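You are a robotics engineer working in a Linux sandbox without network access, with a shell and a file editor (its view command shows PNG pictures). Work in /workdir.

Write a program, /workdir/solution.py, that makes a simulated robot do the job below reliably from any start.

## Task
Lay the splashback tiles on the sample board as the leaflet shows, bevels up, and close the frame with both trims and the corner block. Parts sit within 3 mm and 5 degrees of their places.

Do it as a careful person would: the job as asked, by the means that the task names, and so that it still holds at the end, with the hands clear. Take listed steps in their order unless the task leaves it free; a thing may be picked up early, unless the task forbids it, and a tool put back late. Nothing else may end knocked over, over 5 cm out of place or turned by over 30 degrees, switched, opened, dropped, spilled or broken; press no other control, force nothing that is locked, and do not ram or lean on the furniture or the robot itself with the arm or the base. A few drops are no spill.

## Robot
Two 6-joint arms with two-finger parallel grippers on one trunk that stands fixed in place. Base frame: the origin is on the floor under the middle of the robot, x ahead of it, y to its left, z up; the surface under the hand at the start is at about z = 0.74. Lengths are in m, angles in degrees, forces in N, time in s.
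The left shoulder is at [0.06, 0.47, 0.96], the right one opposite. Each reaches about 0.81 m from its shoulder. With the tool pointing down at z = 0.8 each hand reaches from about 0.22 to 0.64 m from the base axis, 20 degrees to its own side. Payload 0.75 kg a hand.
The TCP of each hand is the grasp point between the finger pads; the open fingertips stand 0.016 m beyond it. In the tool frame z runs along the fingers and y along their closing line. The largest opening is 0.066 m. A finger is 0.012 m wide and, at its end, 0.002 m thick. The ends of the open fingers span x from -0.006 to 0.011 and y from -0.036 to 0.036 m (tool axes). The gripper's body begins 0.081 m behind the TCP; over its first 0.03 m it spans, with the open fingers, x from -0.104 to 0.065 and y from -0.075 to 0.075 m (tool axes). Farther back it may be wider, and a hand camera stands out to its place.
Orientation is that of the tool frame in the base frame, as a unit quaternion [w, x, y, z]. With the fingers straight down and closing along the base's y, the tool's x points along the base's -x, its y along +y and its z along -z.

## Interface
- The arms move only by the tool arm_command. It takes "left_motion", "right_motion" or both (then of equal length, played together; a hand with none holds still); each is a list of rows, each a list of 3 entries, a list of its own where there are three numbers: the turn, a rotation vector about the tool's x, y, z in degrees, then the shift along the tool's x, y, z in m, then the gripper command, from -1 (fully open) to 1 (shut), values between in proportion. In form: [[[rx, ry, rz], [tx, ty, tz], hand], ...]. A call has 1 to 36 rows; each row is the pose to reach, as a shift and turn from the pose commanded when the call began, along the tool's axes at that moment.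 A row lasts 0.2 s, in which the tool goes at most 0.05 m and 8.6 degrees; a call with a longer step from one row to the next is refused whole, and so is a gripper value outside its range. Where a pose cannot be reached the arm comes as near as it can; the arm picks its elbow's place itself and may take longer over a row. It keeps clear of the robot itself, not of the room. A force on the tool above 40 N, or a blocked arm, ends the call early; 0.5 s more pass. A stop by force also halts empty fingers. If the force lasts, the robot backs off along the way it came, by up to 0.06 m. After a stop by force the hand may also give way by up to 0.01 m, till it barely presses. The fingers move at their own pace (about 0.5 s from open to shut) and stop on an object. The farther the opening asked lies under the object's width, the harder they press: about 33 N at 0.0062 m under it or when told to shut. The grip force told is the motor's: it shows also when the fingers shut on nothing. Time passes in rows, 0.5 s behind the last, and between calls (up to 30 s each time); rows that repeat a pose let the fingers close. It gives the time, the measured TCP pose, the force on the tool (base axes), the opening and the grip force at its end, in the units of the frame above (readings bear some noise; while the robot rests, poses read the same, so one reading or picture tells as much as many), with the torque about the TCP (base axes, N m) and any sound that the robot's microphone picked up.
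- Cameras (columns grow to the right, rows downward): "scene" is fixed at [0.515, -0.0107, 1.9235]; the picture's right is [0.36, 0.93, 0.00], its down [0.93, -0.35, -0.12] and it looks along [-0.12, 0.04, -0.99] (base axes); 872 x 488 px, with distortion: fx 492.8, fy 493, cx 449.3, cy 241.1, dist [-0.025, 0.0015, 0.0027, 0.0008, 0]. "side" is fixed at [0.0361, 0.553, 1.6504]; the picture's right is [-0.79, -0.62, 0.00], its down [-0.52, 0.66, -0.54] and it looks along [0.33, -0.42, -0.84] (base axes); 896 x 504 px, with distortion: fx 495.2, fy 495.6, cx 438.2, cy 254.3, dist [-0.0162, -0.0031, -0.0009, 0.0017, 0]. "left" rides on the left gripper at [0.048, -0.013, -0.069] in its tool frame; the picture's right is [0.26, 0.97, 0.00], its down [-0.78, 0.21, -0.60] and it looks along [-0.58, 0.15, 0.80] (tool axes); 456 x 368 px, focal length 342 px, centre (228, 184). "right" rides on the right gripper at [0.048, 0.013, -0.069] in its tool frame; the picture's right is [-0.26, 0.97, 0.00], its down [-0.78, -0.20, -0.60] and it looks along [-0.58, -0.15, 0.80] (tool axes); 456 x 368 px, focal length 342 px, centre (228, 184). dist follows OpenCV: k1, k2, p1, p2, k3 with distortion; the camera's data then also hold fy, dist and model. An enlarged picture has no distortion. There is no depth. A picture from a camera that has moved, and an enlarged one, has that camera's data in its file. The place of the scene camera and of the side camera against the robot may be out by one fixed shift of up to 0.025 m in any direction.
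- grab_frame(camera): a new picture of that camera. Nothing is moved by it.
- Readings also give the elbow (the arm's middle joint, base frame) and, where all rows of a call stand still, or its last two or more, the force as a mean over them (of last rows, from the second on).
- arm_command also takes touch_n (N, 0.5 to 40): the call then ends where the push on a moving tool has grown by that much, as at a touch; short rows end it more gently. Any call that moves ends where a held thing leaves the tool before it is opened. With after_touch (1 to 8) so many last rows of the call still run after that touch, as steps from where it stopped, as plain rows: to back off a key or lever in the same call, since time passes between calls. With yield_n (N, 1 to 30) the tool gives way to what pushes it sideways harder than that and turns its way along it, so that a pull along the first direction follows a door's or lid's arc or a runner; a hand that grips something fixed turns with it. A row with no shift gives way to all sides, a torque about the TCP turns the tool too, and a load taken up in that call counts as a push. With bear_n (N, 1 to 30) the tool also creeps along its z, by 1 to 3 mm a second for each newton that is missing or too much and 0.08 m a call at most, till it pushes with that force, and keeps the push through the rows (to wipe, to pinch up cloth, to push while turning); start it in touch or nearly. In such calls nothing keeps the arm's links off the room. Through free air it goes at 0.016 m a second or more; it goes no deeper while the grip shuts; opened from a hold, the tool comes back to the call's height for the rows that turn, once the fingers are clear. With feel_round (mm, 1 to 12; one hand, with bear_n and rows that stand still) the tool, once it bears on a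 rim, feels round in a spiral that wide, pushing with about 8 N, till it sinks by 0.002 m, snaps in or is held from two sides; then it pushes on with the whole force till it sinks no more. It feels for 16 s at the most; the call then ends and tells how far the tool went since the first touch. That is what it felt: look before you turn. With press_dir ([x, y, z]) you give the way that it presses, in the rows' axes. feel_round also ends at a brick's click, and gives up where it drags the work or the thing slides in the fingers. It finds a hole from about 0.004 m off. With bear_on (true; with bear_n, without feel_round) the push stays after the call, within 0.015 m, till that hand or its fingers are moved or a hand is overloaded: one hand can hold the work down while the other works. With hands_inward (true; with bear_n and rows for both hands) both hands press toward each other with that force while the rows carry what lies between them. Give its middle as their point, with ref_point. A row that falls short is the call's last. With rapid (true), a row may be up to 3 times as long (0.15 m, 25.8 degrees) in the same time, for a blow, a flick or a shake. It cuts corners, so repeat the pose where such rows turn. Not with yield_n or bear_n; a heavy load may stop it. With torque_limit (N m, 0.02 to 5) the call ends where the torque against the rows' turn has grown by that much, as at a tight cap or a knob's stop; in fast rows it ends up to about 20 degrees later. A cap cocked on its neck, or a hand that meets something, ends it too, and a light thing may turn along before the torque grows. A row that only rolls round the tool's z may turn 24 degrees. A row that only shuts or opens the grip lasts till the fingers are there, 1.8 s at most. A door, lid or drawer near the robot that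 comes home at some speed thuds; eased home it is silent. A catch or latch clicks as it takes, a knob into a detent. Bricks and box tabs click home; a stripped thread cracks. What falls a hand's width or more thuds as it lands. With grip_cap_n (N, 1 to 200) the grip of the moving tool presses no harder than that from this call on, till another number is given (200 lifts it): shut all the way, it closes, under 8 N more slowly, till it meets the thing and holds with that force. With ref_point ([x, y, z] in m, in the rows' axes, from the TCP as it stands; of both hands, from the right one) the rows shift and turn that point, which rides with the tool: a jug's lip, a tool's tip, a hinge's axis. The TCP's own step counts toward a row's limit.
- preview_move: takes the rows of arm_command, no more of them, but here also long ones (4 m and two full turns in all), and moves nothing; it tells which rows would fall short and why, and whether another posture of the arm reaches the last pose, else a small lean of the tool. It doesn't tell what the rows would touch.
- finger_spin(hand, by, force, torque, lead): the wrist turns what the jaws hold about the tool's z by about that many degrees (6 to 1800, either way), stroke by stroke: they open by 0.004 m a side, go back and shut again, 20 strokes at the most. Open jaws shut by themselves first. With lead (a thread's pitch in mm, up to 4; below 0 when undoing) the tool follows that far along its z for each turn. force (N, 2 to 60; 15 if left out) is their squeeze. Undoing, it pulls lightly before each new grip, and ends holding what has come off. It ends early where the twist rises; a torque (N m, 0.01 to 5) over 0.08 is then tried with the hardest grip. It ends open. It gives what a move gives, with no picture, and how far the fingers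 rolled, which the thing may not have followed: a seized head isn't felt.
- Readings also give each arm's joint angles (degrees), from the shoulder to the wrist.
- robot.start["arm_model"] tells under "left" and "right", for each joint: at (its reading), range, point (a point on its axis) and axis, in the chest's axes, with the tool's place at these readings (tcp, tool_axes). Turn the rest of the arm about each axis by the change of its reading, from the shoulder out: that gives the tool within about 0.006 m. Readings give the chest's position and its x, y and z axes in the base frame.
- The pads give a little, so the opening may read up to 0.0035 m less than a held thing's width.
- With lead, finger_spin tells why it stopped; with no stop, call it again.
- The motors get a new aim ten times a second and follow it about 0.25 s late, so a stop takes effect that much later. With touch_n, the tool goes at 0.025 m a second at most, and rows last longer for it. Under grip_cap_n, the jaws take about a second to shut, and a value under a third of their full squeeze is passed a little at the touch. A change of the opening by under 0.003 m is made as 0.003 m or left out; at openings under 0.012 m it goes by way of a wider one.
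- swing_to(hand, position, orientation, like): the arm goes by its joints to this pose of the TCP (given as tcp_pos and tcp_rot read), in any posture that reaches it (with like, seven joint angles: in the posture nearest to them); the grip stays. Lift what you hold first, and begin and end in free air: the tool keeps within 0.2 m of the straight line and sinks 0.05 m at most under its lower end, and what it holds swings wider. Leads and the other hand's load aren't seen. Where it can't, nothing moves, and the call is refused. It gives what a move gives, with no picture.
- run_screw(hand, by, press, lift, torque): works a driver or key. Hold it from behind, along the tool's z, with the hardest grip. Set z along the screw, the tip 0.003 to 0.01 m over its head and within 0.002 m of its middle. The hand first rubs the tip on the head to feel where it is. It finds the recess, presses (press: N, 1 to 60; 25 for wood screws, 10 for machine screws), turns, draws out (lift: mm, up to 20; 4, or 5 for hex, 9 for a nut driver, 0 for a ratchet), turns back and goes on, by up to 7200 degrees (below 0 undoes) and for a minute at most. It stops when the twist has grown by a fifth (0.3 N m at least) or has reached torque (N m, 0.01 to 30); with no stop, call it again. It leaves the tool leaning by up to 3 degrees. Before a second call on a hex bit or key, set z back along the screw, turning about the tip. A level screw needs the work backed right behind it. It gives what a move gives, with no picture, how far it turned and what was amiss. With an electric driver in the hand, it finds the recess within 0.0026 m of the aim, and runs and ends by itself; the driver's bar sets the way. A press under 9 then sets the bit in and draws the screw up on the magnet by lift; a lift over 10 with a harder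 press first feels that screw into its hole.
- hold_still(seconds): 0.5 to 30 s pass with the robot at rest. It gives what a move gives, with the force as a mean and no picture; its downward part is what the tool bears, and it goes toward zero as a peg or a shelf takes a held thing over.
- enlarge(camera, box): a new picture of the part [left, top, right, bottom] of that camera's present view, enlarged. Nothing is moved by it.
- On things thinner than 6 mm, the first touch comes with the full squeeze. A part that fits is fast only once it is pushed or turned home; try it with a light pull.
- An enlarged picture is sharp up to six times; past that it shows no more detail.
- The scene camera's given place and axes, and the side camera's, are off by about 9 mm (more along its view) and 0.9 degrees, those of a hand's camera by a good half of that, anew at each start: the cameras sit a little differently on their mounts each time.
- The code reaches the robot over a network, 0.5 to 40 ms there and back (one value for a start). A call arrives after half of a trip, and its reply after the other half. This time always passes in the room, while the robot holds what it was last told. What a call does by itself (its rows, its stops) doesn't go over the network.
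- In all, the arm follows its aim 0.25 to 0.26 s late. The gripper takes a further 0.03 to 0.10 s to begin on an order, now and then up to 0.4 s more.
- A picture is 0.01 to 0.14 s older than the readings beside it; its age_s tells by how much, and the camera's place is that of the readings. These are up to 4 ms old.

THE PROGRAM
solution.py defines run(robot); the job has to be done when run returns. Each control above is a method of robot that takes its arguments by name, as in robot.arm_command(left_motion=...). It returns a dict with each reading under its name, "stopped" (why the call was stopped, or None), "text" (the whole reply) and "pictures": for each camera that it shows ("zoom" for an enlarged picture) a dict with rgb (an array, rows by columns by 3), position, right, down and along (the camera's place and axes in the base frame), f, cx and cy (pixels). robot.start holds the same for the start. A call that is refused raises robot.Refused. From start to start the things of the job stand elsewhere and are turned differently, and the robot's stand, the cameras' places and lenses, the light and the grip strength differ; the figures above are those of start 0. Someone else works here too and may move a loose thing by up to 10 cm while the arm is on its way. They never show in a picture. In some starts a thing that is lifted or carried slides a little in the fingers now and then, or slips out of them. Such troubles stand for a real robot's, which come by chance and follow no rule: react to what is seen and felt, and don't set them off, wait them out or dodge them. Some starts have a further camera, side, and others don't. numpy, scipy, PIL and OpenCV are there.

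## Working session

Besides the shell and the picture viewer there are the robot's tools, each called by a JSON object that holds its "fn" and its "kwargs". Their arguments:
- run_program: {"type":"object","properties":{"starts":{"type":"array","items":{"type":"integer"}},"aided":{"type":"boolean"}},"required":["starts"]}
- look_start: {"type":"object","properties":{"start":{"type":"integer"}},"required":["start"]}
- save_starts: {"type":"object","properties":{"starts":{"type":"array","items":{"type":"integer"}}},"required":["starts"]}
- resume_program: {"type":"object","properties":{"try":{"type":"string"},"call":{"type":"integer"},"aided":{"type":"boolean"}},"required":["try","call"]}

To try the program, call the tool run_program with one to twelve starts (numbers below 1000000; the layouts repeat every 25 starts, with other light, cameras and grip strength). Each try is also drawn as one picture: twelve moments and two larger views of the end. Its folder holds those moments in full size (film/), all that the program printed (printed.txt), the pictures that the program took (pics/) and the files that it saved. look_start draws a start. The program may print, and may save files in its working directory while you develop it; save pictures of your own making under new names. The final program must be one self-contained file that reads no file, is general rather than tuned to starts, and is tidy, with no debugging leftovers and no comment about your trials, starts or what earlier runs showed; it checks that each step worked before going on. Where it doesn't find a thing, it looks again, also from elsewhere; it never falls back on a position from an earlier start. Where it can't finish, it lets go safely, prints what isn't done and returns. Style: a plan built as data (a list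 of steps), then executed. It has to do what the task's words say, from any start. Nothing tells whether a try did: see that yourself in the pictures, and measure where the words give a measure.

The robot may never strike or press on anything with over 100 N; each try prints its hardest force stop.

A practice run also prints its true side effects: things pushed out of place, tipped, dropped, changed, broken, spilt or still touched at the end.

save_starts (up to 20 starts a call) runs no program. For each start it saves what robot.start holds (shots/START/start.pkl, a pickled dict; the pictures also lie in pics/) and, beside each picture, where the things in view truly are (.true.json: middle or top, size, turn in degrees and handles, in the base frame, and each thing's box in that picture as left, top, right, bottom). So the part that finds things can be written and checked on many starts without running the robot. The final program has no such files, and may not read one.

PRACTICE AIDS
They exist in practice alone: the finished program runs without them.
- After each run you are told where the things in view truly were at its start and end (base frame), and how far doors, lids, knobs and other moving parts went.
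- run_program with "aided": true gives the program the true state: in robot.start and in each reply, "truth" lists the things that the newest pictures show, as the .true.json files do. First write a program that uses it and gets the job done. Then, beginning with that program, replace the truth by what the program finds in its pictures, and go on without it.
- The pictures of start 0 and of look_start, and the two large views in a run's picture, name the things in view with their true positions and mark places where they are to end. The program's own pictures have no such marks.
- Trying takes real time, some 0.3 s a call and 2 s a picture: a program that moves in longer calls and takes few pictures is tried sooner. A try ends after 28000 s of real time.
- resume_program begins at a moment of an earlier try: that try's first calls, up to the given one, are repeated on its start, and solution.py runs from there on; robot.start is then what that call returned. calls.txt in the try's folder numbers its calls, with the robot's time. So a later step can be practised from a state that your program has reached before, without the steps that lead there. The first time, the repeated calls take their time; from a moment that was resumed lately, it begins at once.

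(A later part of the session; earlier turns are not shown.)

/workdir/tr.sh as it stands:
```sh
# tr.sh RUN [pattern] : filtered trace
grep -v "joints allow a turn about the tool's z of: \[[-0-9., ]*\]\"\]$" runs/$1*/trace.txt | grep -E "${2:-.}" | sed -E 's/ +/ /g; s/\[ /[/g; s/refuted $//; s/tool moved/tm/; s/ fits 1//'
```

```bash
cd /workdir && bash tr.sh 019 'DO|CARRY|take|BEAR|bear|PRINT|trouble|TEXT|EXP|hole|ROCK|rock|thread|refine' | cut -c1-200 | head -120
```

```text
 0.0 0 DO ('prepare', [])
 72.0 41 DO ('pin', ['the corner block on the corner pin'])
 72.0 41 CARRY right corner block [513.6 -465.9 740. ] cost 0.6 tilt 0 off 0 spots 1
 87.4 48 !! trouble in take the corner block is not held
 87.4 48 !! trouble in carry the corner block is not held
 87.4 48 PRINT Trouble: the corner block is not held.
 90.0 50 PRINT While letting go: the corner block is not held.
 96.7 61 CARRY right corner block [506.9 -564.1 740. ] cost 0.1 tilt 0 off 0 spots 1
 109.3 66 take: width 14.9 miss [-1.9 -0.4 -1.7] rot [-0. 0.2 -0. ] F [-0.5 -1.6 4.4]
 122.5 73 ROCK slot[-0.7 -0.3 11.1] max 12.1 b(-207.7 -306.1 22.7 | 0.6 -6.7 90.3) F [-2.2 -1.5 2.9]
 126.2 74 rock: slot[-0.2 -0.3 9.6] max 10.6 b(-207.2 -306.1 21.2 | 0.7 -6.6 90.3) F [-3.4 -2.7 1.2]
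 127.7 75 ROCK slot[0. 0.4 9.1] max 10.1 b(-207.0 -305.4 20.7 | 0.6 -6.8 90.3) F [-0.6 -0.9 1.9]
 131.5 76 rock: slot[-0.4 0.1 7.9] max 8.9 b(-207.4 -305.7 19.5 | 0.9 -6.6 90.2) F [-2.6 -3.2 0.8]
 132.8 77 ROCK slot[-0.5 0.2 7.8] max 8.8 b(-207.5 -305.6 19.4 | 0.9 -6.6 90.1) F [0.3 0. 1.7]
 136.5 78 rock: slot[-0.1 0.3 7.1] max 8.1 b(-207.1 -305.5 18.7 | 0.8 -6.8 90.0) F [-1.4 -1. 0.3]
 137.9 79 ROCK slot[-0.7 0.1 6.8] max 7.8 b(-207.7 -305.7 18.4 | 1.0 -6.7 90.0) F [-1.1 0.4 2.7]
 141.6 80 rock: slot[-0.6 -0. 5.8] max 6.8 b(-207.6 -305.8 17.4 | 1.1 -6.4 89.7) F [-1.6 -0.6 2. ]
 142.9 81 ROCK slot[-0.6 0.4 5.1] max 6.1 b(-207.6 -305.4 16.7 | 1.1 -6.5 89.8) F [1.3 0.2 2.4]
 146.7 82 rock: slot[-0.7 0.2 3.7] max 4.7 b(-207.7 -305.6 15.3 | 1.0 -6.6 89.9) F [-1. 0. -0.8]
 147.6 84 thread: True
 154.8 89 BEAR_ON right at [413.8 -213.5 780.7] shift [0. 0. 0.] tilt 0
 168.5 95 bear_on: height -0.5
 168.5 95 DO ('pin', ['the long trim on the near pins'])
 168.5 95 CARRY right long trim [313.2 -72.2 740. ] cost 0.1 tilt 0 off 0 spots 1
 175.3 100 take: width 15.0 miss [-0.8 0.2 0.8] rot [0. 0. -0.2] F [-0.5 0.1 6.2]
 179.3 105 hole#38 [-1. -0.2]
 179.3 106 hole#39 None
 179.3 106 refine: slot[-0.5 1. 19. ] max 20.0
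 184.7 112 ROCK slot[-0.6 -1.1 11.5] max 12.8 b(-207.6 -150.0 23.1 | 0.1 0.5 90.3) F [-2. -1. 1.8]
 188.4 113 rock: slot[-1. -0.5 9.2] max 10.5 b(-208.0 -149.4 20.8 | -0.1 0.5 90.2) F [0.6 1.2 0.7]
 189.8 114 ROCK slot[-1.2 -0.6 7.8] max 9.0 b(-208.2 -149.5 19.4 | 0.1 0.5 90.3) F [-6. -7.1 1.5]
 193.5 115 rock: slot[-1.1 -0.5 6.9] max 8.3 b(-208.1 -149.4 18.5 | 0.3 0.5 90.3) F [-5.9 -7.7 1.3]
 194.8 116 ROCK slot[-1.1 -0.4 6.8] max 8.2 b(-208.1 -149.3 18.4 | 0.3 0.5 90.3) F [-1.5 -1.6 0.8]
 198.6 117 rock: slot[-0.6 -0.5 4.3] max 5.4 b(-207.6 -149.4 15.9 | -0.1 0.4 90.0) F [1.5 1.2 -1.4]
 200.8 120 thread: True
 200.8 120 EXP long trim (0, 0) True b(-208.4 -149.6 15.6 | -0.2 0.2 90.1) slot[-1.4 -0.7 4. ] max 4.6 [1.7, 0.0, -2.7]
 203.7 125 hole#43 [0. 0.]
 203.7 126 hole#44 None
 203.7 126 refine: slot[2.1 2.5 19. ] max 20.2
 206.7 129 ROCK slot[0.4 2.1 13.4] max 15.1 b(-206.6 -146.8 25.0 | -0.4 -0.6 89.9) F [3.4 4.3 9.8]
 210.4 130 rock: slot[0. 0.1 8.8] max 9.1 b(-207.0 -148.8 20.4 | 0.2 -0.1 89.9) F [2.1 1.1 2.2]
 211.8 131 ROCK slot[-0.8 -0.9 6. ] max 6.3 b(-207.8 -149.8 17.6 | 0.4 0.1 89.9) F [-3.2 -3.4 1.3]
 215.5 132 rock: slot[-0.9 -0.9 3.4] max 3.6 b(-207.9 -149.8 15.0 | 0.3 -0.0 90.1) F [5.8 5.6 0.5]
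 217.8 135 thread: True
 217.8 135 EXP long trim (1, 0) True b(-208.0 -149.8 15.4 | 0.2 -1.2 90.2) slot[-1. -0.9 3.8] max 6.9 [2.6, 2.5, -2.5]
 220.6 140 hole#48 [0.2 0. ]
 220.6 141 hole#49 None
 220.6 141 refine: slot[4.4 2.8 20.8] max 23.8
 225.9 147 ROCK slot[-0.9 -2.1 15.3] max 17.0 b(-207.9 -151.0 26.9 | -0.0 0.6 90.5) F [1.8 0.8 2. ]
 229.7 148 rock: slot[-1. -1.1 11.3] max 13.2 b(-208.0 -150.0 22.9 | -0.0 0.8 90.3) F [1.3 1.7 1.3]
 231.0 149 ROCK slot[-0.9 -1.1 11.2] max 13.1 b(-207.9 -150.0 22.8 | -0.1 0.7 90.3) F [-3.7 -5.5 1.1]
 234.7 150 rock: slot[-0.4 -1.1 10.2] max 11.8 b(-207.4 -150.0 21.8 | -0.0 0.6 90.4) F [1.9 2.1 2.1]
 236.1 151 ROCK slot[-0.6 -1.1 10. ] max 11.7 b(-207.6 -150.0 21.6 | -0.0 0.6 90.3) F [1.8 2.8 1.6]
 239.8 152 rock: slot[-1.3 -1. 6.7] max 9.0 b(-208.3 -149.9 18.3 | 0.0 0.9 90.1) F [1.6 1.9 -0.2]
 241.1 153 ROCK slot[-1.3 -1. 6.7] max 9.0 b(-208.3 -149.9 18.3 | 0.0 0.9 90.1) F [3.5 5.2 1.4]
 244.8 154 rock: slot[-1. -1.3 4.2] max 6.4 b(-208.0 -150.2 15.8 | 0.0 0.9 90.1) F [8.7 11.8 1.5]
 247.1 157 thread: True
 247.1 157 EXP long trim (-1, 0) True b(-207.9 -150.2 14.9 | -0.0 -0.5 90.0) slot[-0.9 -1.3 3.3] max 4.5 [-0.1, 0.2, -2.0]
 250.0 162 hole#53 [0.8 0. ]
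 250.0 163 hole#54 None
 250.0 163 refine: slot[1.3 4.5 18.2] max 19.2
 253.7 167 ROCK slot[0.1 1.9 14.1] max 15.4 b(-206.9 -147.0 25.7 | -0.3 0.5 89.9) F [-6. -7.4 5.2]
 257.5 168 rock: slot[1.2 -0.6 12.1] max 14.8 b(-205.8 -149.5 23.7 | -0.0 1.1 89.7) F [-1.1 -2. 3.5]
 258.8 169 ROCK slot[1.1 -0.2 9.2] max 11.7 b(-205.9 -149.1 20.8 | 0.0 1.0 89.6) F [-2. -4.6 3.2]
 262.5 170 rock: slot[1. -0.2 7.7] max 10.1 b(-206.0 -149.1 19.3 | 0.1 0.9 89.9) F [1.5 0.6 3.8]
 263.9 171 ROCK slot[1. -0.2 7.7] max 10.0 b(-206.0 -149.1 19.3 | 0.1 0.9 89.9) F [1.5 1.1 5.1]
 267.6 172 rock: slot[-1.3 -0.7 5.6] max 8.6 b(-208.3 -149.6 17.2 | 0.2 1.1 90.1) F [-3.4 -4.9 -1.1]
 268.9 173 ROCK slot[-1.3 -0.7 5.5] max 8.6 b(-208.3 -149.6 17.1 | 0.2 1.2 90.0) F [-0.9 -1.2 1.1]
 272.6 174 rock: slot[-0.9 -0.7 3.7] max 6.9 b(-207.9 -149.6 15.3 | 0.3 1.2 89.9) F [-0.5 -1. 0.4]
 274.9 177 thread: True
 274.9 177 EXP long trim (2, 0) True b(-207.7 -149.4 15.1 | 0.3 -0.6 89.7) slot[-0.7 -0.5 3.5] max 4.9 [7.8, 9.7, -2.7]
 277.8 182 hole#58 [-0.2 -0.2]
 277.8 183 hole#59 None
 277.8 183 refine: slot[-0.5 -1.7 18.8] max 20.1
 280.0 185 ROCK slot[1.5 -1.3 13.1] max 14.6 b(-205.5 -150.2 24.7 | -0.4 -0.6 90.0) F [-4.9 -4.7 5.3]
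 283.8 186 rock: slot[-0.4 -0.2 11.1] max 12.4 b(-207.4 -149.1 22.7 | -0.2 -0.5 90.2) F [1. 2. 2.6]
 285.1 187 ROCK slot[-0.6 -0.7 9.4] max 10.6 b(-207.6 -149.6 21.0 | -0.2 -0.5 90.2) F [2.5 3. 3.1]
 288.8 188 rock: slot[-1. -1.1 8.5] max 9.5 b(-208.0 -150.0 20.1 | -0.1 -0.4 90.5) F [-3.8 -3.4 2.6]
 290.2 189 ROCK slot[-1. -1.1 8.4] max 9.4 b(-208.0 -150.0 20.0 | -0.1 -0.4 90.5) F [-2.1 -3.4 1.6]
 293.9 190 rock: slot[-0.9 -1.1 6.5] max 7.1 b(-207.9 -150.0 18.1 | -0.3 -0.2 90.2) F [-1.8 -1.8 2.2]
 295.2 191 ROCK slot[-1.1 -1.1 6.5] max 7.1 b(-208.1 -150.0 18.1 | -0.3 -0.2 90.1) F [-0.8 -0.3 2.7]
 299.0 192 rock: slot[-1.2 -0.9 4.2] max 4.4 b(-208.2 -149.8 15.8 | -0.1 -0.1 90.2) F [5.6 8.2 2.2]
 301.2 195 thread: True
 301.2 195 EXP long trim (-2, 0) True b(-208.5 -150.0 16.0 | -0.1 -0.4 90.1) slot[-1.5 -1.1 4.4] max 5.5 [2.5, 2.2, -2.4]
 304.1 200 hole#63 [0.8 -0.5]
 304.1 201 hole#64 None
 304.1 201 refine: slot[0.1 3.2 18.9] max 20.1
 307.0 204 ROCK slot[-1.4 -1.1 12.9] max 14.6 b(-208.4 -150.0 24.5 | -0.0 0.7 89.9) F [-6.1 -6.4 2.2]
 310.8 205 rock: slot[-1.5 -0.5 11.2] max 13.1 b(-208.5 -149.4 22.8 | 0.0 0.7 90.0) F [-3.5 -4.8 1.7]
 312.1 206 ROCK slot[-0.9 -0.3 9.8] max 11.5 b(-207.9 -149.2 21.4 | 0.0 0.7 90.2) F [-1.7 -2.7 1.3]
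 315.8 207 rock: slot[-1.2 -0.8 5.7] max 7.3 b(-208.2 -149.7 17.3 | 0.2 0.6 90.4) F [-3.2 -5.5 -3.4]
 317.2 208 ROCK slot[-1.2 -0.8 5.7] max 7.4 b(-208.2 -149.7 17.3 | 0.2 0.7 90.4) F [3.3 3. 0.2]
 320.9 209 rock: slot[-0.7 -0.8 5.8] max 7.7 b(-207.7 -149.7 17.4 | -0.1 0.8 90.0) F [5.2 7. 0.8]
 322.2 210 ROCK slot[-1.3 -0.9 5.5] max 7.7 b(-208.3 -149.8 17.1 | 0.0 0.9 90.1) F [-1.1 -1.7 -1.1]
 326.0 211 rock: slot[-1.1 -1. 5.2] max 7.5 b(-208.1 -149.9 16.8 | 0.1 0.9 90.2) F [1.1 -0.5 -0.3]
 327.3 212 ROCK slot[-1. -1. 5.1] max 7.4 b(-208.0 -149.9 16.7 | 0.0 0.9 90.1) F [5.1 5.9 1.4]
 331.0 213 rock: slot[-1.4 -1. 2.8] max 5.1 b(-208.4 -149.9 14.4 | 0.2 0.9 90.5) F [-1.1 -0.4 -0.2]
 331.9 215 thread: True
 331.9 215 EXP long trim (0, 1.2) True b(-208.3 -149.7 15.6 | 0.1 -0.9 90.4) slot[-1.3 -0.8 4. ] max 6.4 [-2.9, -5.1, -2.0]
 334.8 220 hole#68 [0.5 0. ]
 334.8 221 hole#69 None
 334.8 221 refine: slot[2.6 1.7 19.7] max 20.6
 336.3 222 ROCK slot[2.5 1.5 14.3] max 15.3 b(-204.5 -147.4 25.9 | -0.3 -0.4 90.2) F [-3.6 -3. 10.9]
 340.0 223 rock: slot[1.6 -1. 13.1] max 14.0 b(-205.4 -149.9 24.7 | -0.2 0.4 90.1) F [0.4 1.2 10.4]
 341.4 224 ROCK slot[1.6 -1. 13. ] max 13.9 b(-205.4 -149.9 24.6 | -0.2 0.3 90.1) F [-0.8 -0.4 11.1]
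 345.1 225 rock: slot[1.8 -0.6 12.7] max 13.0 b(-205.2 -149.5 24.3 | -0.2 0.1 90.3) F [4.6 4.7 14. ]
 346.4 226 ROCK slot[1.8 -0.6 12.6] max 13.2 b(-205.2 -149.5 24.2 | -0.1 0.2 90.2) F [-8. -9.7 11. ]
 350.1 227 rock: slot[-1.4 -0.8 0.8] max 2.4 b(-208.4 -149.7 12.4 | 0.0 0.6 90.2) F [2.2 3.7 -0.9]
 352.4 230 thread: True
 352.4 230 EXP long trim (0, -1.2) True b(-208.3 -149.6 13.7 | 0.0 -0.4 90.2) slot[-1.3 -0.7 2.1] max 3.1 [2.5, 1.5, -1.8]
 355.2 235 hole#73 [0.5 -0.5]
 355.2 236 hole#74 None
 355.2 236 refine: slot[0.2 3.3 22.7] max 24.8
 357.5 238 ROCK slot[-2.8 -1.5 14.3] max 14.7 b(-209.8 -150.4 25.9 | 0.1 0.2 89.7) F [-5.1 -7.4 4.3]
 361.2 239 rock: slot[-3.6 0. 9.6] max 10.7 b(-210.6 -148.9 21.2 | 0.0 0.4 89.4) F [-2.4 -3.4 2.3]
 362.5 240 ROCK slot[-3.5 0.1 9.4] max 10.4 b(-210.5 -148.8 21.0 | 0.0 0.4 89.4) F [2.2 2.7 3.1]
 366.2 241 rock: slot[-4.7 0.4 8.3] max 9.2 b(-211.7 -148.5 19.9 | 0.1 0.4 89.5) F [-6.3 -7.7 1.3]
 367.6 242 ROCK slot[-4.7 0.3 8.3] max 9.4 b(-211.7 -148.6 19.9 | 0.2 0.4 89.5) F [3.1 3.4 2.6]
 371.3 243 rock: slot[-6. 0.4 7.4] max 9.0 b(-213.0 -148.5 19.0 | 0.0 0.4 88.8) F [-3.7 -3.9 3.6]
 372.6 244 ROCK slot[-6.1 0.3 7.3] max 9.1 b(-213.1 -148.6 18.9 | 0.0 0.5 88.8) F [-5.9 -6.2 3.4]
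```

View /workdir/runs/019_start0/film.png

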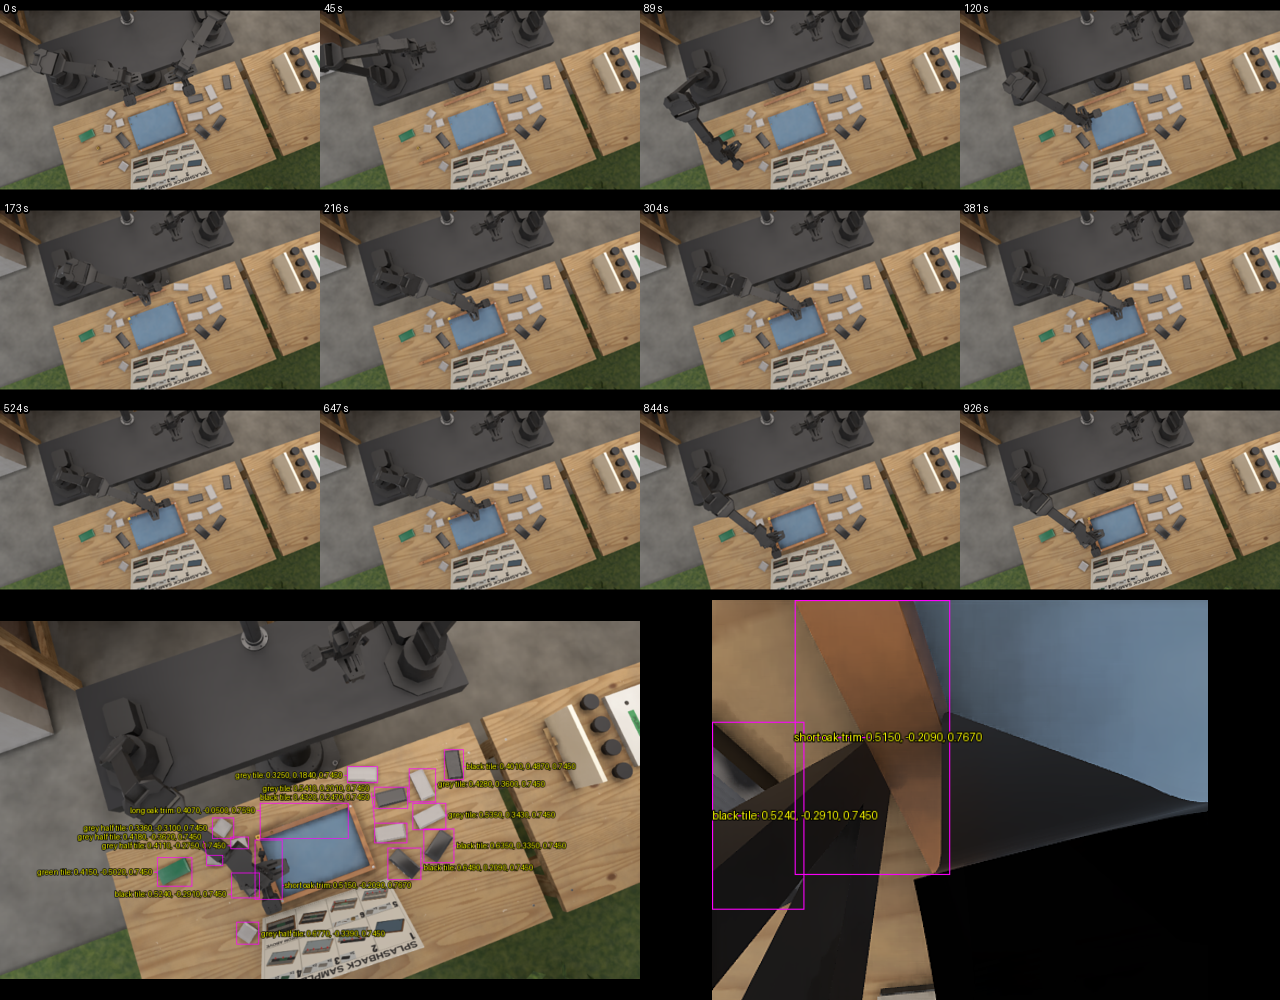

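```bash
cd /workdir && bash tr.sh 019 'DO|CARRY|take|BEAR|bear|PRINT|trouble|TEXT|EXP' | cut -c1-160 | tail -n +22; echo; bash tr.sh 019 'hole|ROCK|rock|refine|EXP|look#' | awk '$1>730' | cut -c1-175 | tail -42
```

```text
 378.6 248 EXP long trim (0, 2.4) False b(-213.9 -148.8 15.3 | 0.2 -3.2 88.5) slot[-6.9 0.1 3.7] max 11.9 [1.8, 2.7, -0.9]
 380.9 249 TEXT ['stopped in row 7 (right hand): the held thing left the tool; the commanded pose is now the measured one']
 380.9 249 !! trouble in carry the right arm was stopped: stopped in row 7 (right hand): the held thing left the tool; the commanded pose is now the measured on
 380.9 249 PRINT Trouble: the right arm was stopped: stopped in row 7 (right hand): the held thing left the tool; the commanded pose is now the measured one.
 382.8 251 PRINT While letting go: the long trim is not held.
 388.9 262 CARRY right long trim [407.8 -59. 755.2] cost 0.1 tilt 0 off 0 spots 1
 398.1 267 take: width 14.9 miss [0.9 1.5 0.3] rot [0.2 -0.4 0.2] F [-1.2 -2. 2.5]
 419.9 284 EXP long trim (0, 0) True b(-208.0 -149.9 15.8 | 0.0 0.2 89.9) slot[-1. -1. 4.2] max 4.7 [3.0, 3.6, -2.4]
 447.7 304 EXP long trim (1, 0) True b(-207.8 -148.9 15.5 | 0.2 0.6 90.0) slot[-0.8 0. 3.9] max 5.6 [1.5, 1.5, -1.8]
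 477.2 322 EXP long trim (-1, 0) False b(-211.1 -149.5 19.1 | 0.4 -2.0 91.3) slot[-4.1 -0.6 7.5] max 12.7 [-2.2, -2.2, -1.1]
 497.7 337 EXP long trim (2, 0) True b(-207.7 -147.8 17.0 | 0.5 0.5 89.8) slot[-0.7 1.1 5.4] max 6.7 [-4.7, -6.3, -0.7]
 524.9 356 EXP long trim (-2, 0) True b(-213.5 -149.1 16.1 | 0.6 -1.6 88.2) slot[-6.5 -0.2 4.5] max 11.0 [4.5, 6.2, -2.1]
 555.1 375 EXP long trim (0, 1.2) False b(-211.9 -149.0 19.9 | 0.7 0.7 89.1) slot[-4.9 -0.1 8.3] max 10.3 [1.1, -0.3, -0.5]
 583.7 396 EXP long trim (0, -1.2) True b(-208.0 -149.2 14.2 | 0.1 -0.4 90.2) slot[-1. -0.3 2.6] max 3.7 [-0.8, -0.9, -0.8]
 609.3 413 EXP long trim (0, 2.4) True b(-208.2 -149.7 15.4 | -0.1 0.2 89.9) slot[-1.2 -0.8 3.8] max 4.4 [1.7, 2.6, -1.7]
 641.5 435 EXP long trim (0, -2.4) False b(-203.1 -149.5 25.2 | 0.1 0.1 89.9) slot[3.9 -0.6 13.6] max 13.7 [-2.4, -3.8, -1.8]
 670.6 457 EXP long trim (0, 0) True b(-208.2 -149.3 14.5 | 0.5 0.6 89.7) slot[-1.2 -0.4 2.9] max 4.6 [5.2, 7.9, -1.7]
 704.9 480 BEAR_ON right at [414.4 -150.6 780.7] shift [0. 0. 0.] tilt 0
 715.6 486 bear_on: height 0.0
 715.6 486 BEAR_ON right at [417.4 31.3 780.3] shift [0. 0. 0.] tilt 15
 725.1 492 bear_on: height -0.1
 725.1 492 DO ('pin', ['the short trim on the right pins'])
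 725.1 492 CARRY right short trim [610.5 -391.4 740. ] cost 0.1 tilt 0 off 0 spots 1
 734.8 497 take: width 15.0 miss [-0.6 0.2 -0.7] rot [-0.1 0.1 0.1] F [-7.5 -1.1 3. ]
 761.9 515 EXP short trim (0, 0) True b(-100.0 -303.7 16.3 | 0.4 -0.4 -0.3) slot[-0.5 2.1 4.7] max 5.5 [1.7, 1.2, -0.6]
 785.5 534 EXP short trim (1, 0) True b(-99.6 -302.6 15.7 | -0.2 -0.6 -0.2) slot[-0.1 3.2 4.1] max 5.2 [4.6, 3.7, -0.7]
 815.6 553 EXP short trim (-1, 0) True b(-101.2 -303.2 15.3 | 0.2 -1.7 0.0) slot[-1.7 2.6 3.7] max 6.6 [-0.5, -0.1, -1.4]
 839.9 573 EXP short trim (2, 0) True b(-99.8 -302.9 16.2 | -0.4 -2.0 0.1) slot[-0.3 2.9 4.6] max 8.0 [5.9, 3.9, -1.6]
 861.8 590 EXP short trim (-2, 0) True b(-100.6 -302.7 14.8 | 0.5 0.3 -0.3) slot[-1.1 3.1 3.2] max 3.8 [1.0, 0.3, -2.0]
 892.0 609 EXP short trim (0, 1.2) False b(-99.4 -299.2 25.0 | 0.5 1.0 -0.5) slot[0.1 6.6 13.4] max 15.2 [9.1, 5.4, 1.3]
 924.1 631 EXP short trim (0, -1.2) False b(-99.8 -303.0 21.7 | 0.2 4.7 0.9) slot[-0.3 2.8 10.1] max 18.3 [5.5, 4.0, 0.9]
 926.2 633 !! trouble in carry the short trim does not lie well in the fingers
 926.2 633 PRINT Trouble: the short trim does not lie well in the fingers.

 849.4 583 rock: slot[-0.6 -0. 9.9] max 10.5 b(-100.1 -305.8 21.5 | 0.6 -0.3 -0.1) F [2.2 1.3 1.5]
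 850.8 584 ROCK slot[-0.9 0. 7.9] max 8.6 b(-100.4 -305.8 19.5 | 0.7 -0.4 -0.2) F [-4.4 -2.4 0.4]
 854.5 585 rock: slot[-1. -0. 5.9] max 6.6 b(-100.5 -305.8 17.5 | 0.8 -0.4 -0.0) F [0.1 0.6 -1.9]
 855.8 586 ROCK slot[-0.9 0.1 5.9] max 6.6 b(-100.4 -305.7 17.5 | 0.8 -0.4 -0.0) F [0. -0.4 0.6]
 859.6 587 rock: slot[-0.7 0.2 4.7] max 5.3 b(-100.2 -305.6 16.3 | 0.5 -0.3 -0.2) F [4.9 2.5 0.8]
 861.8 590 look#169 True share 0.92 of 24 tm [0. 0.1 0.1] [-0. 0. -0.] short trim [20. 0.] [21. 0.] vs guess [-0.5 -0.1 -0.6 0.1 0.6 -0. ] b(-101.1 -302.7 14.8 | 0.5 0.3 -0.3)
 861.8 590 EXP short trim (-2, 0) True b(-100.6 -302.7 14.8 | 0.5 0.3 -0.3) slot[-1.1 3.1 3.2] max 3.8 [1.0, 0.3, -2.0]
 863.6 592 look#170 True share 0.94 of 31 tm [0. 0.2 -0. ] [-0. -0. -0.] short trim [19. 0.] [21. 0.] vs guess [-0.5 0.3 0.5 0.2 -1. -0. ] b(-99.7 -305.1 39.9 | 0.5 -1.1 -0.2)
 864.7 594 look#171 True share 0.90 of 30 tm [0.1 0.1 0.1] [-0. -0. -0.] short trim [20. 0.] [21. 0.] vs guess [-0.3 -0. -0.3 0.2 -0.2 -0. ] b(-97.4 -304.0 31.0 | 0.2 -0.6 0.3
 864.7 595 hole#172 [0.2 -4. ]
 864.7 596 hole#173 [0.2 -3.5]
 864.7 596 refine: slot[2.8 -1.4 19.4] max 20.4
 867.1 598 ROCK slot[2.3 3.7 14.2] max 15.3 b(-97.2 -302.1 25.8 | 0.8 -0.6 -0.2) F [-2.1 -1.2 7.3]
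 870.8 599 rock: slot[-1.4 4.1 13. ] max 13.5 b(-100.9 -301.7 24.6 | 0.4 0.3 -0.0) F [-1.8 0. 8.9]
 872.1 600 ROCK slot[-1.1 4.4 12.8] max 13.0 b(-100.6 -301.4 24.4 | 0.5 0.1 0.0) F [2.2 2.1 12.8]
 875.9 601 rock: slot[-0.8 4.4 12.7] max 12.9 b(-100.3 -301.4 24.3 | 0.6 0.0 0.5) F [-0.1 0.2 10.9]
 877.2 602 ROCK slot[-0.4 4. 13. ] max 13.1 b(-99.9 -301.8 24.6 | 0.6 -0.0 0.3) F [-1.5 0.3 11.2]
 880.9 603 rock: slot[0.2 3.1 12.4] max 12.7 b(-99.3 -302.7 24.0 | 0.4 -0.2 -0.0) F [2.1 1.5 13.9]
 882.3 604 ROCK slot[0.2 3.1 12.4] max 12.6 b(-99.3 -302.7 24.0 | 0.6 -0.1 0.0) F [-5.8 -4.3 12.3]
 886.0 605 rock: slot[-0.3 3.1 11.4] max 12.2 b(-99.8 -302.7 23.0 | 0.4 0.4 -0.4) F [2.5 1.7 12.5]
 887.3 606 ROCK slot[-0.1 3.2 11.1] max 11.5 b(-99.6 -302.6 22.7 | 0.5 0.2 -0.4) F [3.2 2. 14.7]
 891.1 607 rock: slot[0.1 3.2 10.9] max 11.2 b(-99.4 -302.6 22.5 | 0.5 0.1 -0.2) F [2.4 2. 13.1]
 892.0 609 look#174 True share 1.00 of 22 tm [0.1 0.2 0.1] [-0. -0. -0.] short trim [18. 0.] [18. 0.] vs guess [0.1 -0. 2. 0.2 0.9 -0.1] b(-99.3 -299.2 25.0 | 0.5 1.0 -0.5) sl
 892.0 609 EXP short trim (0, 1.2) False b(-99.4 -299.2 25.0 | 0.5 1.0 -0.5) slot[0.1 6.6 13.4] max 15.2 [9.1, 5.4, 1.3]
 893.6 611 look#175 True share 0.93 of 30 tm [0.1 0.1 0. ] [-0. -0. -0.] short trim [18. 0.] [19. 0.] vs guess [-0.1 0.2 0.7 0.2 -0.1 -0.1] b(-97.8 -306.3 40.9 | 0.2 -0.0 -0.2
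 894.7 613 look#176 True share 0.93 of 29 tm [0.1 0. 0.1] [-0. -0. -0.] short trim [19. 0.] [20. 0.] vs guess [-0.4 -0.1 -0.4 0.2 0.1 -0.1] b(-97.3 -306.6 31.5 | 0.4 -0.6 0.0)
 894.7 614 hole#177 [-1. -4.]
 894.7 615 hole#178 [-1.5 -3.8]
 894.7 615 refine: slot[1.5 -4.1 19.9] max 20.9
 899.1 620 ROCK slot[-0.5 -1.3 13.2] max 14.3 b(-100.0 -307.1 24.8 | 0.3 -0.6 0.0) F [-1.3 -0.2 5.6]
 902.9 621 rock: slot[0.1 -2. 8.6] max 9.6 b(-99.4 -307.8 20.2 | 0.2 -0.5 0.8) F [10.1 6. 3.6]
 904.2 622 ROCK slot[0.2 -2. 8.5] max 9.6 b(-99.3 -307.8 20.1 | 0.2 -0.6 0.8) F [4.5 2.5 5.7]
 907.9 623 rock: slot[-0. -1.7 8.3] max 9.7 b(-99.5 -307.5 19.9 | 0.4 -0.8 1.3) F [2. 1.5 2.5]
 909.3 624 ROCK slot[-0. -1.7 8.3] max 9.7 b(-99.5 -307.5 19.9 | 0.4 -0.8 1.3) F [-0.4 -0.7 2.4]
 913.0 625 rock: slot[0. -1.3 8.3] max 9.1 b(-99.5 -307.1 19.9 | 0.2 -0.5 0.8) F [5.6 2.9 5.5]
 914.4 626 ROCK slot[0. -1.2 8.3] max 9.1 b(-99.5 -307.0 19.9 | 0.3 -0.5 0.7) F [0.6 -0.7 6. ]
 918.1 627 rock: slot[-0.1 -1.2 8.2] max 8.9 b(-99.6 -307.0 19.8 | 0.3 -0.4 0.7) F [1.8 0.9 3.9]
 919.4 628 ROCK slot[0. -1.2 8.1] max 8.8 b(-99.5 -307.0 19.7 | 0.3 -0.4 0.7) F [3.4 2.3 8. ]
 923.1 629 rock: slot[-0.1 -1.2 8. ] max 8.8 b(-99.6 -307.0 19.6 | 0.2 -0.5 1.0) F [-4.8 -1.4 7.2]
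 924.1 631 look#179 True share 0.88 of 25 tm [0. 0.1 0.1] [-0. -0. -0.] short trim [19. 0.] [20. 0.] vs guess [0.2 0.4 1.8 0.2 5.2 -0. ] b(-99.4 -303.0 21.7 | 0.2 4.7 0.9) slo
 924.1 631 EXP short trim (0, -1.2) False b(-99.8 -303.0 21.7 | 0.2 4.7 0.9) slot[-0.3 2.8 10.1] max 18.3 [5.5, 4.0, 0.9]
 926.2 633 look#180 False fits 3 share 0.63 of 27 tm [-0.2 -0.5 -0.3] [0.1 0. 0. ] short trim [12. 0.] [21. 0.] vs guess [2.3 0.3 -5.4 0.7 4.2 0.5] b(-99.8 -303.0 21.7 | 0.2 4
```

```bash
cd /workdir && bash tr.sh 019 'hole#|ROCK|rock|refine|EXP|settle' | awk '$1>448 && $1<556' | grep -v None | sed -E 's/max [0-9.]+ //; s/b\([^|]*\|/(/' | cut -c1-150
```

```text
 450.5 309 hole#98 [0. -1.]
 450.5 310 refine: slot[1.8 1.3 20.4] max 21.3
 450.5 310 settle x0 [0.5 0.3 -0.1 0.3] -> [0.5 0.3 -0.1 0.3]
 452.1 311 ROCK slot[-0.4 -0.9 13.5] ( -0.0 0.3 90.2) F [-3. -3.7 1.4]
 456.1 312 rock: slot[-2. -0.5 10.9] ( 0.0 0.5 90.4) F [0.9 1.6 -0.4]
 457.4 313 ROCK slot[-2.1 -0.6 10.9] ( 0.2 0.4 90.5) F [-0.9 0.5 2. ]
 461.1 314 rock: slot[-2.1 -0.7 8.5] ( 0.1 0.3 90.8) F [-1.8 -1.8 0.8]
 462.4 315 ROCK slot[-2.1 -0.7 8.5] ( 0.1 0.3 90.8) F [-0.6 -0.1 1.2]
 466.2 316 rock: slot[-3.3 -1. 8.6] ( 0.1 0.8 91.0) F [-2.9 -2.6 -0.2]
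 467.5 317 ROCK slot[-3.4 -0.8 8.2] ( 0.1 0.7 91.0) F [4.1 4.8 4.9]
 471.2 318 rock: slot[-3.6 -1. 8.2] ( 0.3 0.9 90.7) F [-5.2 -6.9 3.7]
 472.6 319 ROCK slot[-3.5 -1. 8.2] ( 0.3 0.9 90.7) F [-2.3 -2.9 4.4]
 476.3 320 rock: slot[-3.3 -0.9 8.2] ( 0.4 0.7 91.3) F [-4.7 -4.5 3.6]
 477.2 322 EXP long trim (-1, 0) False ( 0.4 -2.0 91.3) slot[-4.1 -0.6 7.5] [-2.2, -2.2, -1.1]
 480.1 327 hole#103 [0.2 -1.8]
 480.1 328 refine: slot[1.8 4.1 20.2] max 21.2
 480.1 328 settle x0 [0.5 0.1 -0.1 0.1] -> [0.5 0.1 -0.1 0.1]
 481.6 329 ROCK slot[1.5 3.9 14. ] ( -0.3 -0.1 90.1) F [-7. -9.7 8. ]
 485.4 330 rock: slot[5.5 0.8 12.5] ( -0.3 0.2 89.9) F [-0.3 -3.4 7.3]
 486.7 331 ROCK slot[5.6 1. 12.5] ( -0.3 0.2 89.9) F [0.7 -0.9 12.2]
 490.4 332 rock: slot[5.6 1.1 12.3] ( -0.3 0.1 90.2) F [-3.1 -5.9 7.2]
 491.7 333 ROCK slot[5.6 1.1 12.3] ( -0.3 0.1 90.2) F [-3.2 -5.9 8.3]
 495.5 334 rock: slot[-0.2 0.5 3.9] ( 0.5 1.0 90.4) F [-4.9 -6.8 1.2]
 497.7 337 EXP long trim (2, 0) True ( 0.5 0.5 89.8) slot[-0.7 1.1 5.4] [-4.7, -6.3, -0.7]
 500.6 342 hole#108 [-0.5 -1. ]
 500.6 343 refine: slot[3.3 -0.4 18.9] max 19.8
 502.3 345 settle x2 [1.9 -0.1 2.1 -0.1] -> [-0.1 -0.3 -0.4 -0.3]
 503.6 346 ROCK slot[-0.3 -2. 13.8] ( 0.1 0.0 90.1) F [2. 0.6 6.7]
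 507.3 347 rock: slot[-3.5 -0.2 12.1] ( 0.6 0.1 89.3) F [-4.6 -6.1 2.1]
 508.7 348 ROCK slot[-3.4 -0.4 11.5] ( 0.5 0.1 89.4) F [2.4 4.4 4. ]
 512.4 349 rock: slot[-4. -0. 9.2] ( 0.6 -0.2 89.6) F [4.7 5.7 4. ]
 513.8 350 ROCK slot[-3.8 -0.2 9.1] ( 0.8 0.1 89.6) F [-2. -1.3 2.9]
 517.6 351 rock: slot[-5.5 0.1 7.2] ( 0.7 0.1 88.8) F [3. 3.1 1.8]
 518.9 352 ROCK slot[-6.1 0. 7.1] ( 0.9 0.1 88.9) F [0.5 1.4 2.6]
 522.6 353 rock: slot[-5.9 -0.4 6.5] ( 1.0 0.4 88.9) F [-1.4 -0.9 2.6]
 524.9 356 EXP long trim (-2, 0) True ( 0.6 -1.6 88.2) slot[-6.5 -0.2 4.5] [4.5, 6.2, -2.1]
 527.7 361 hole#113 [0.2 -0.2]
 527.7 362 refine: slot[1.8 2.5 20.2] max 21.6
 528.7 363 settle x1 [1.9 0.6 0.9 0.6] -> [-0.7 0.7 -0.5 0.7]
 530.0 364 ROCK slot[-2.7 -0.2 14.9] ( 0.4 -0.2 89.9) F [1.1 1.3 1.6]
 533.9 365 rock: slot[-3. -0.1 12.7] ( 0.4 0.1 89.4) F [-1.1 -0.2 2.3]
 535.2 366 ROCK slot[-3. -0. 11.1] ( 0.4 -0.2 89.4) F [2.7 2.9 2.7]
 538.9 367 rock: slot[-3.3 0.1 9.9] ( 0.5 0.0 89.7) F [2.4 2.4 0.6]
 540.3 368 ROCK slot[-3.7 0. 9.6] ( 0.5 0.1 89.5) F [2. 4.3 2.4]
 544.0 369 rock: slot[-5.9 0.2 8.4] ( 0.8 0.2 88.6) F [-0.6 0.9 0.5]
 545.3 370 ROCK slot[-6.4 0.3 7.7] ( 0.9 0.1 88.7) F [4.4 7.3 4.8]
 549.0 371 rock: slot[-5.4 0. 8.1] ( 0.9 0.4 89.0) F [0.4 2.6 3.2]
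 550.4 372 ROCK slot[-5.3 0.2 7.9] ( 0.8 0.2 88.9) F [4.2 5.4 9.4]
 554.1 373 rock: slot[-4.8 -0. 8. ] ( 0.9 0.2 89.2) F [-2.5 -1.5 5.9]
 555.1 375 EXP long trim (0, 1.2) False ( 0.7 0.7 89.1) slot[-4.9 -0.1 8.3] [1.1, -0.3, -0.5]
```

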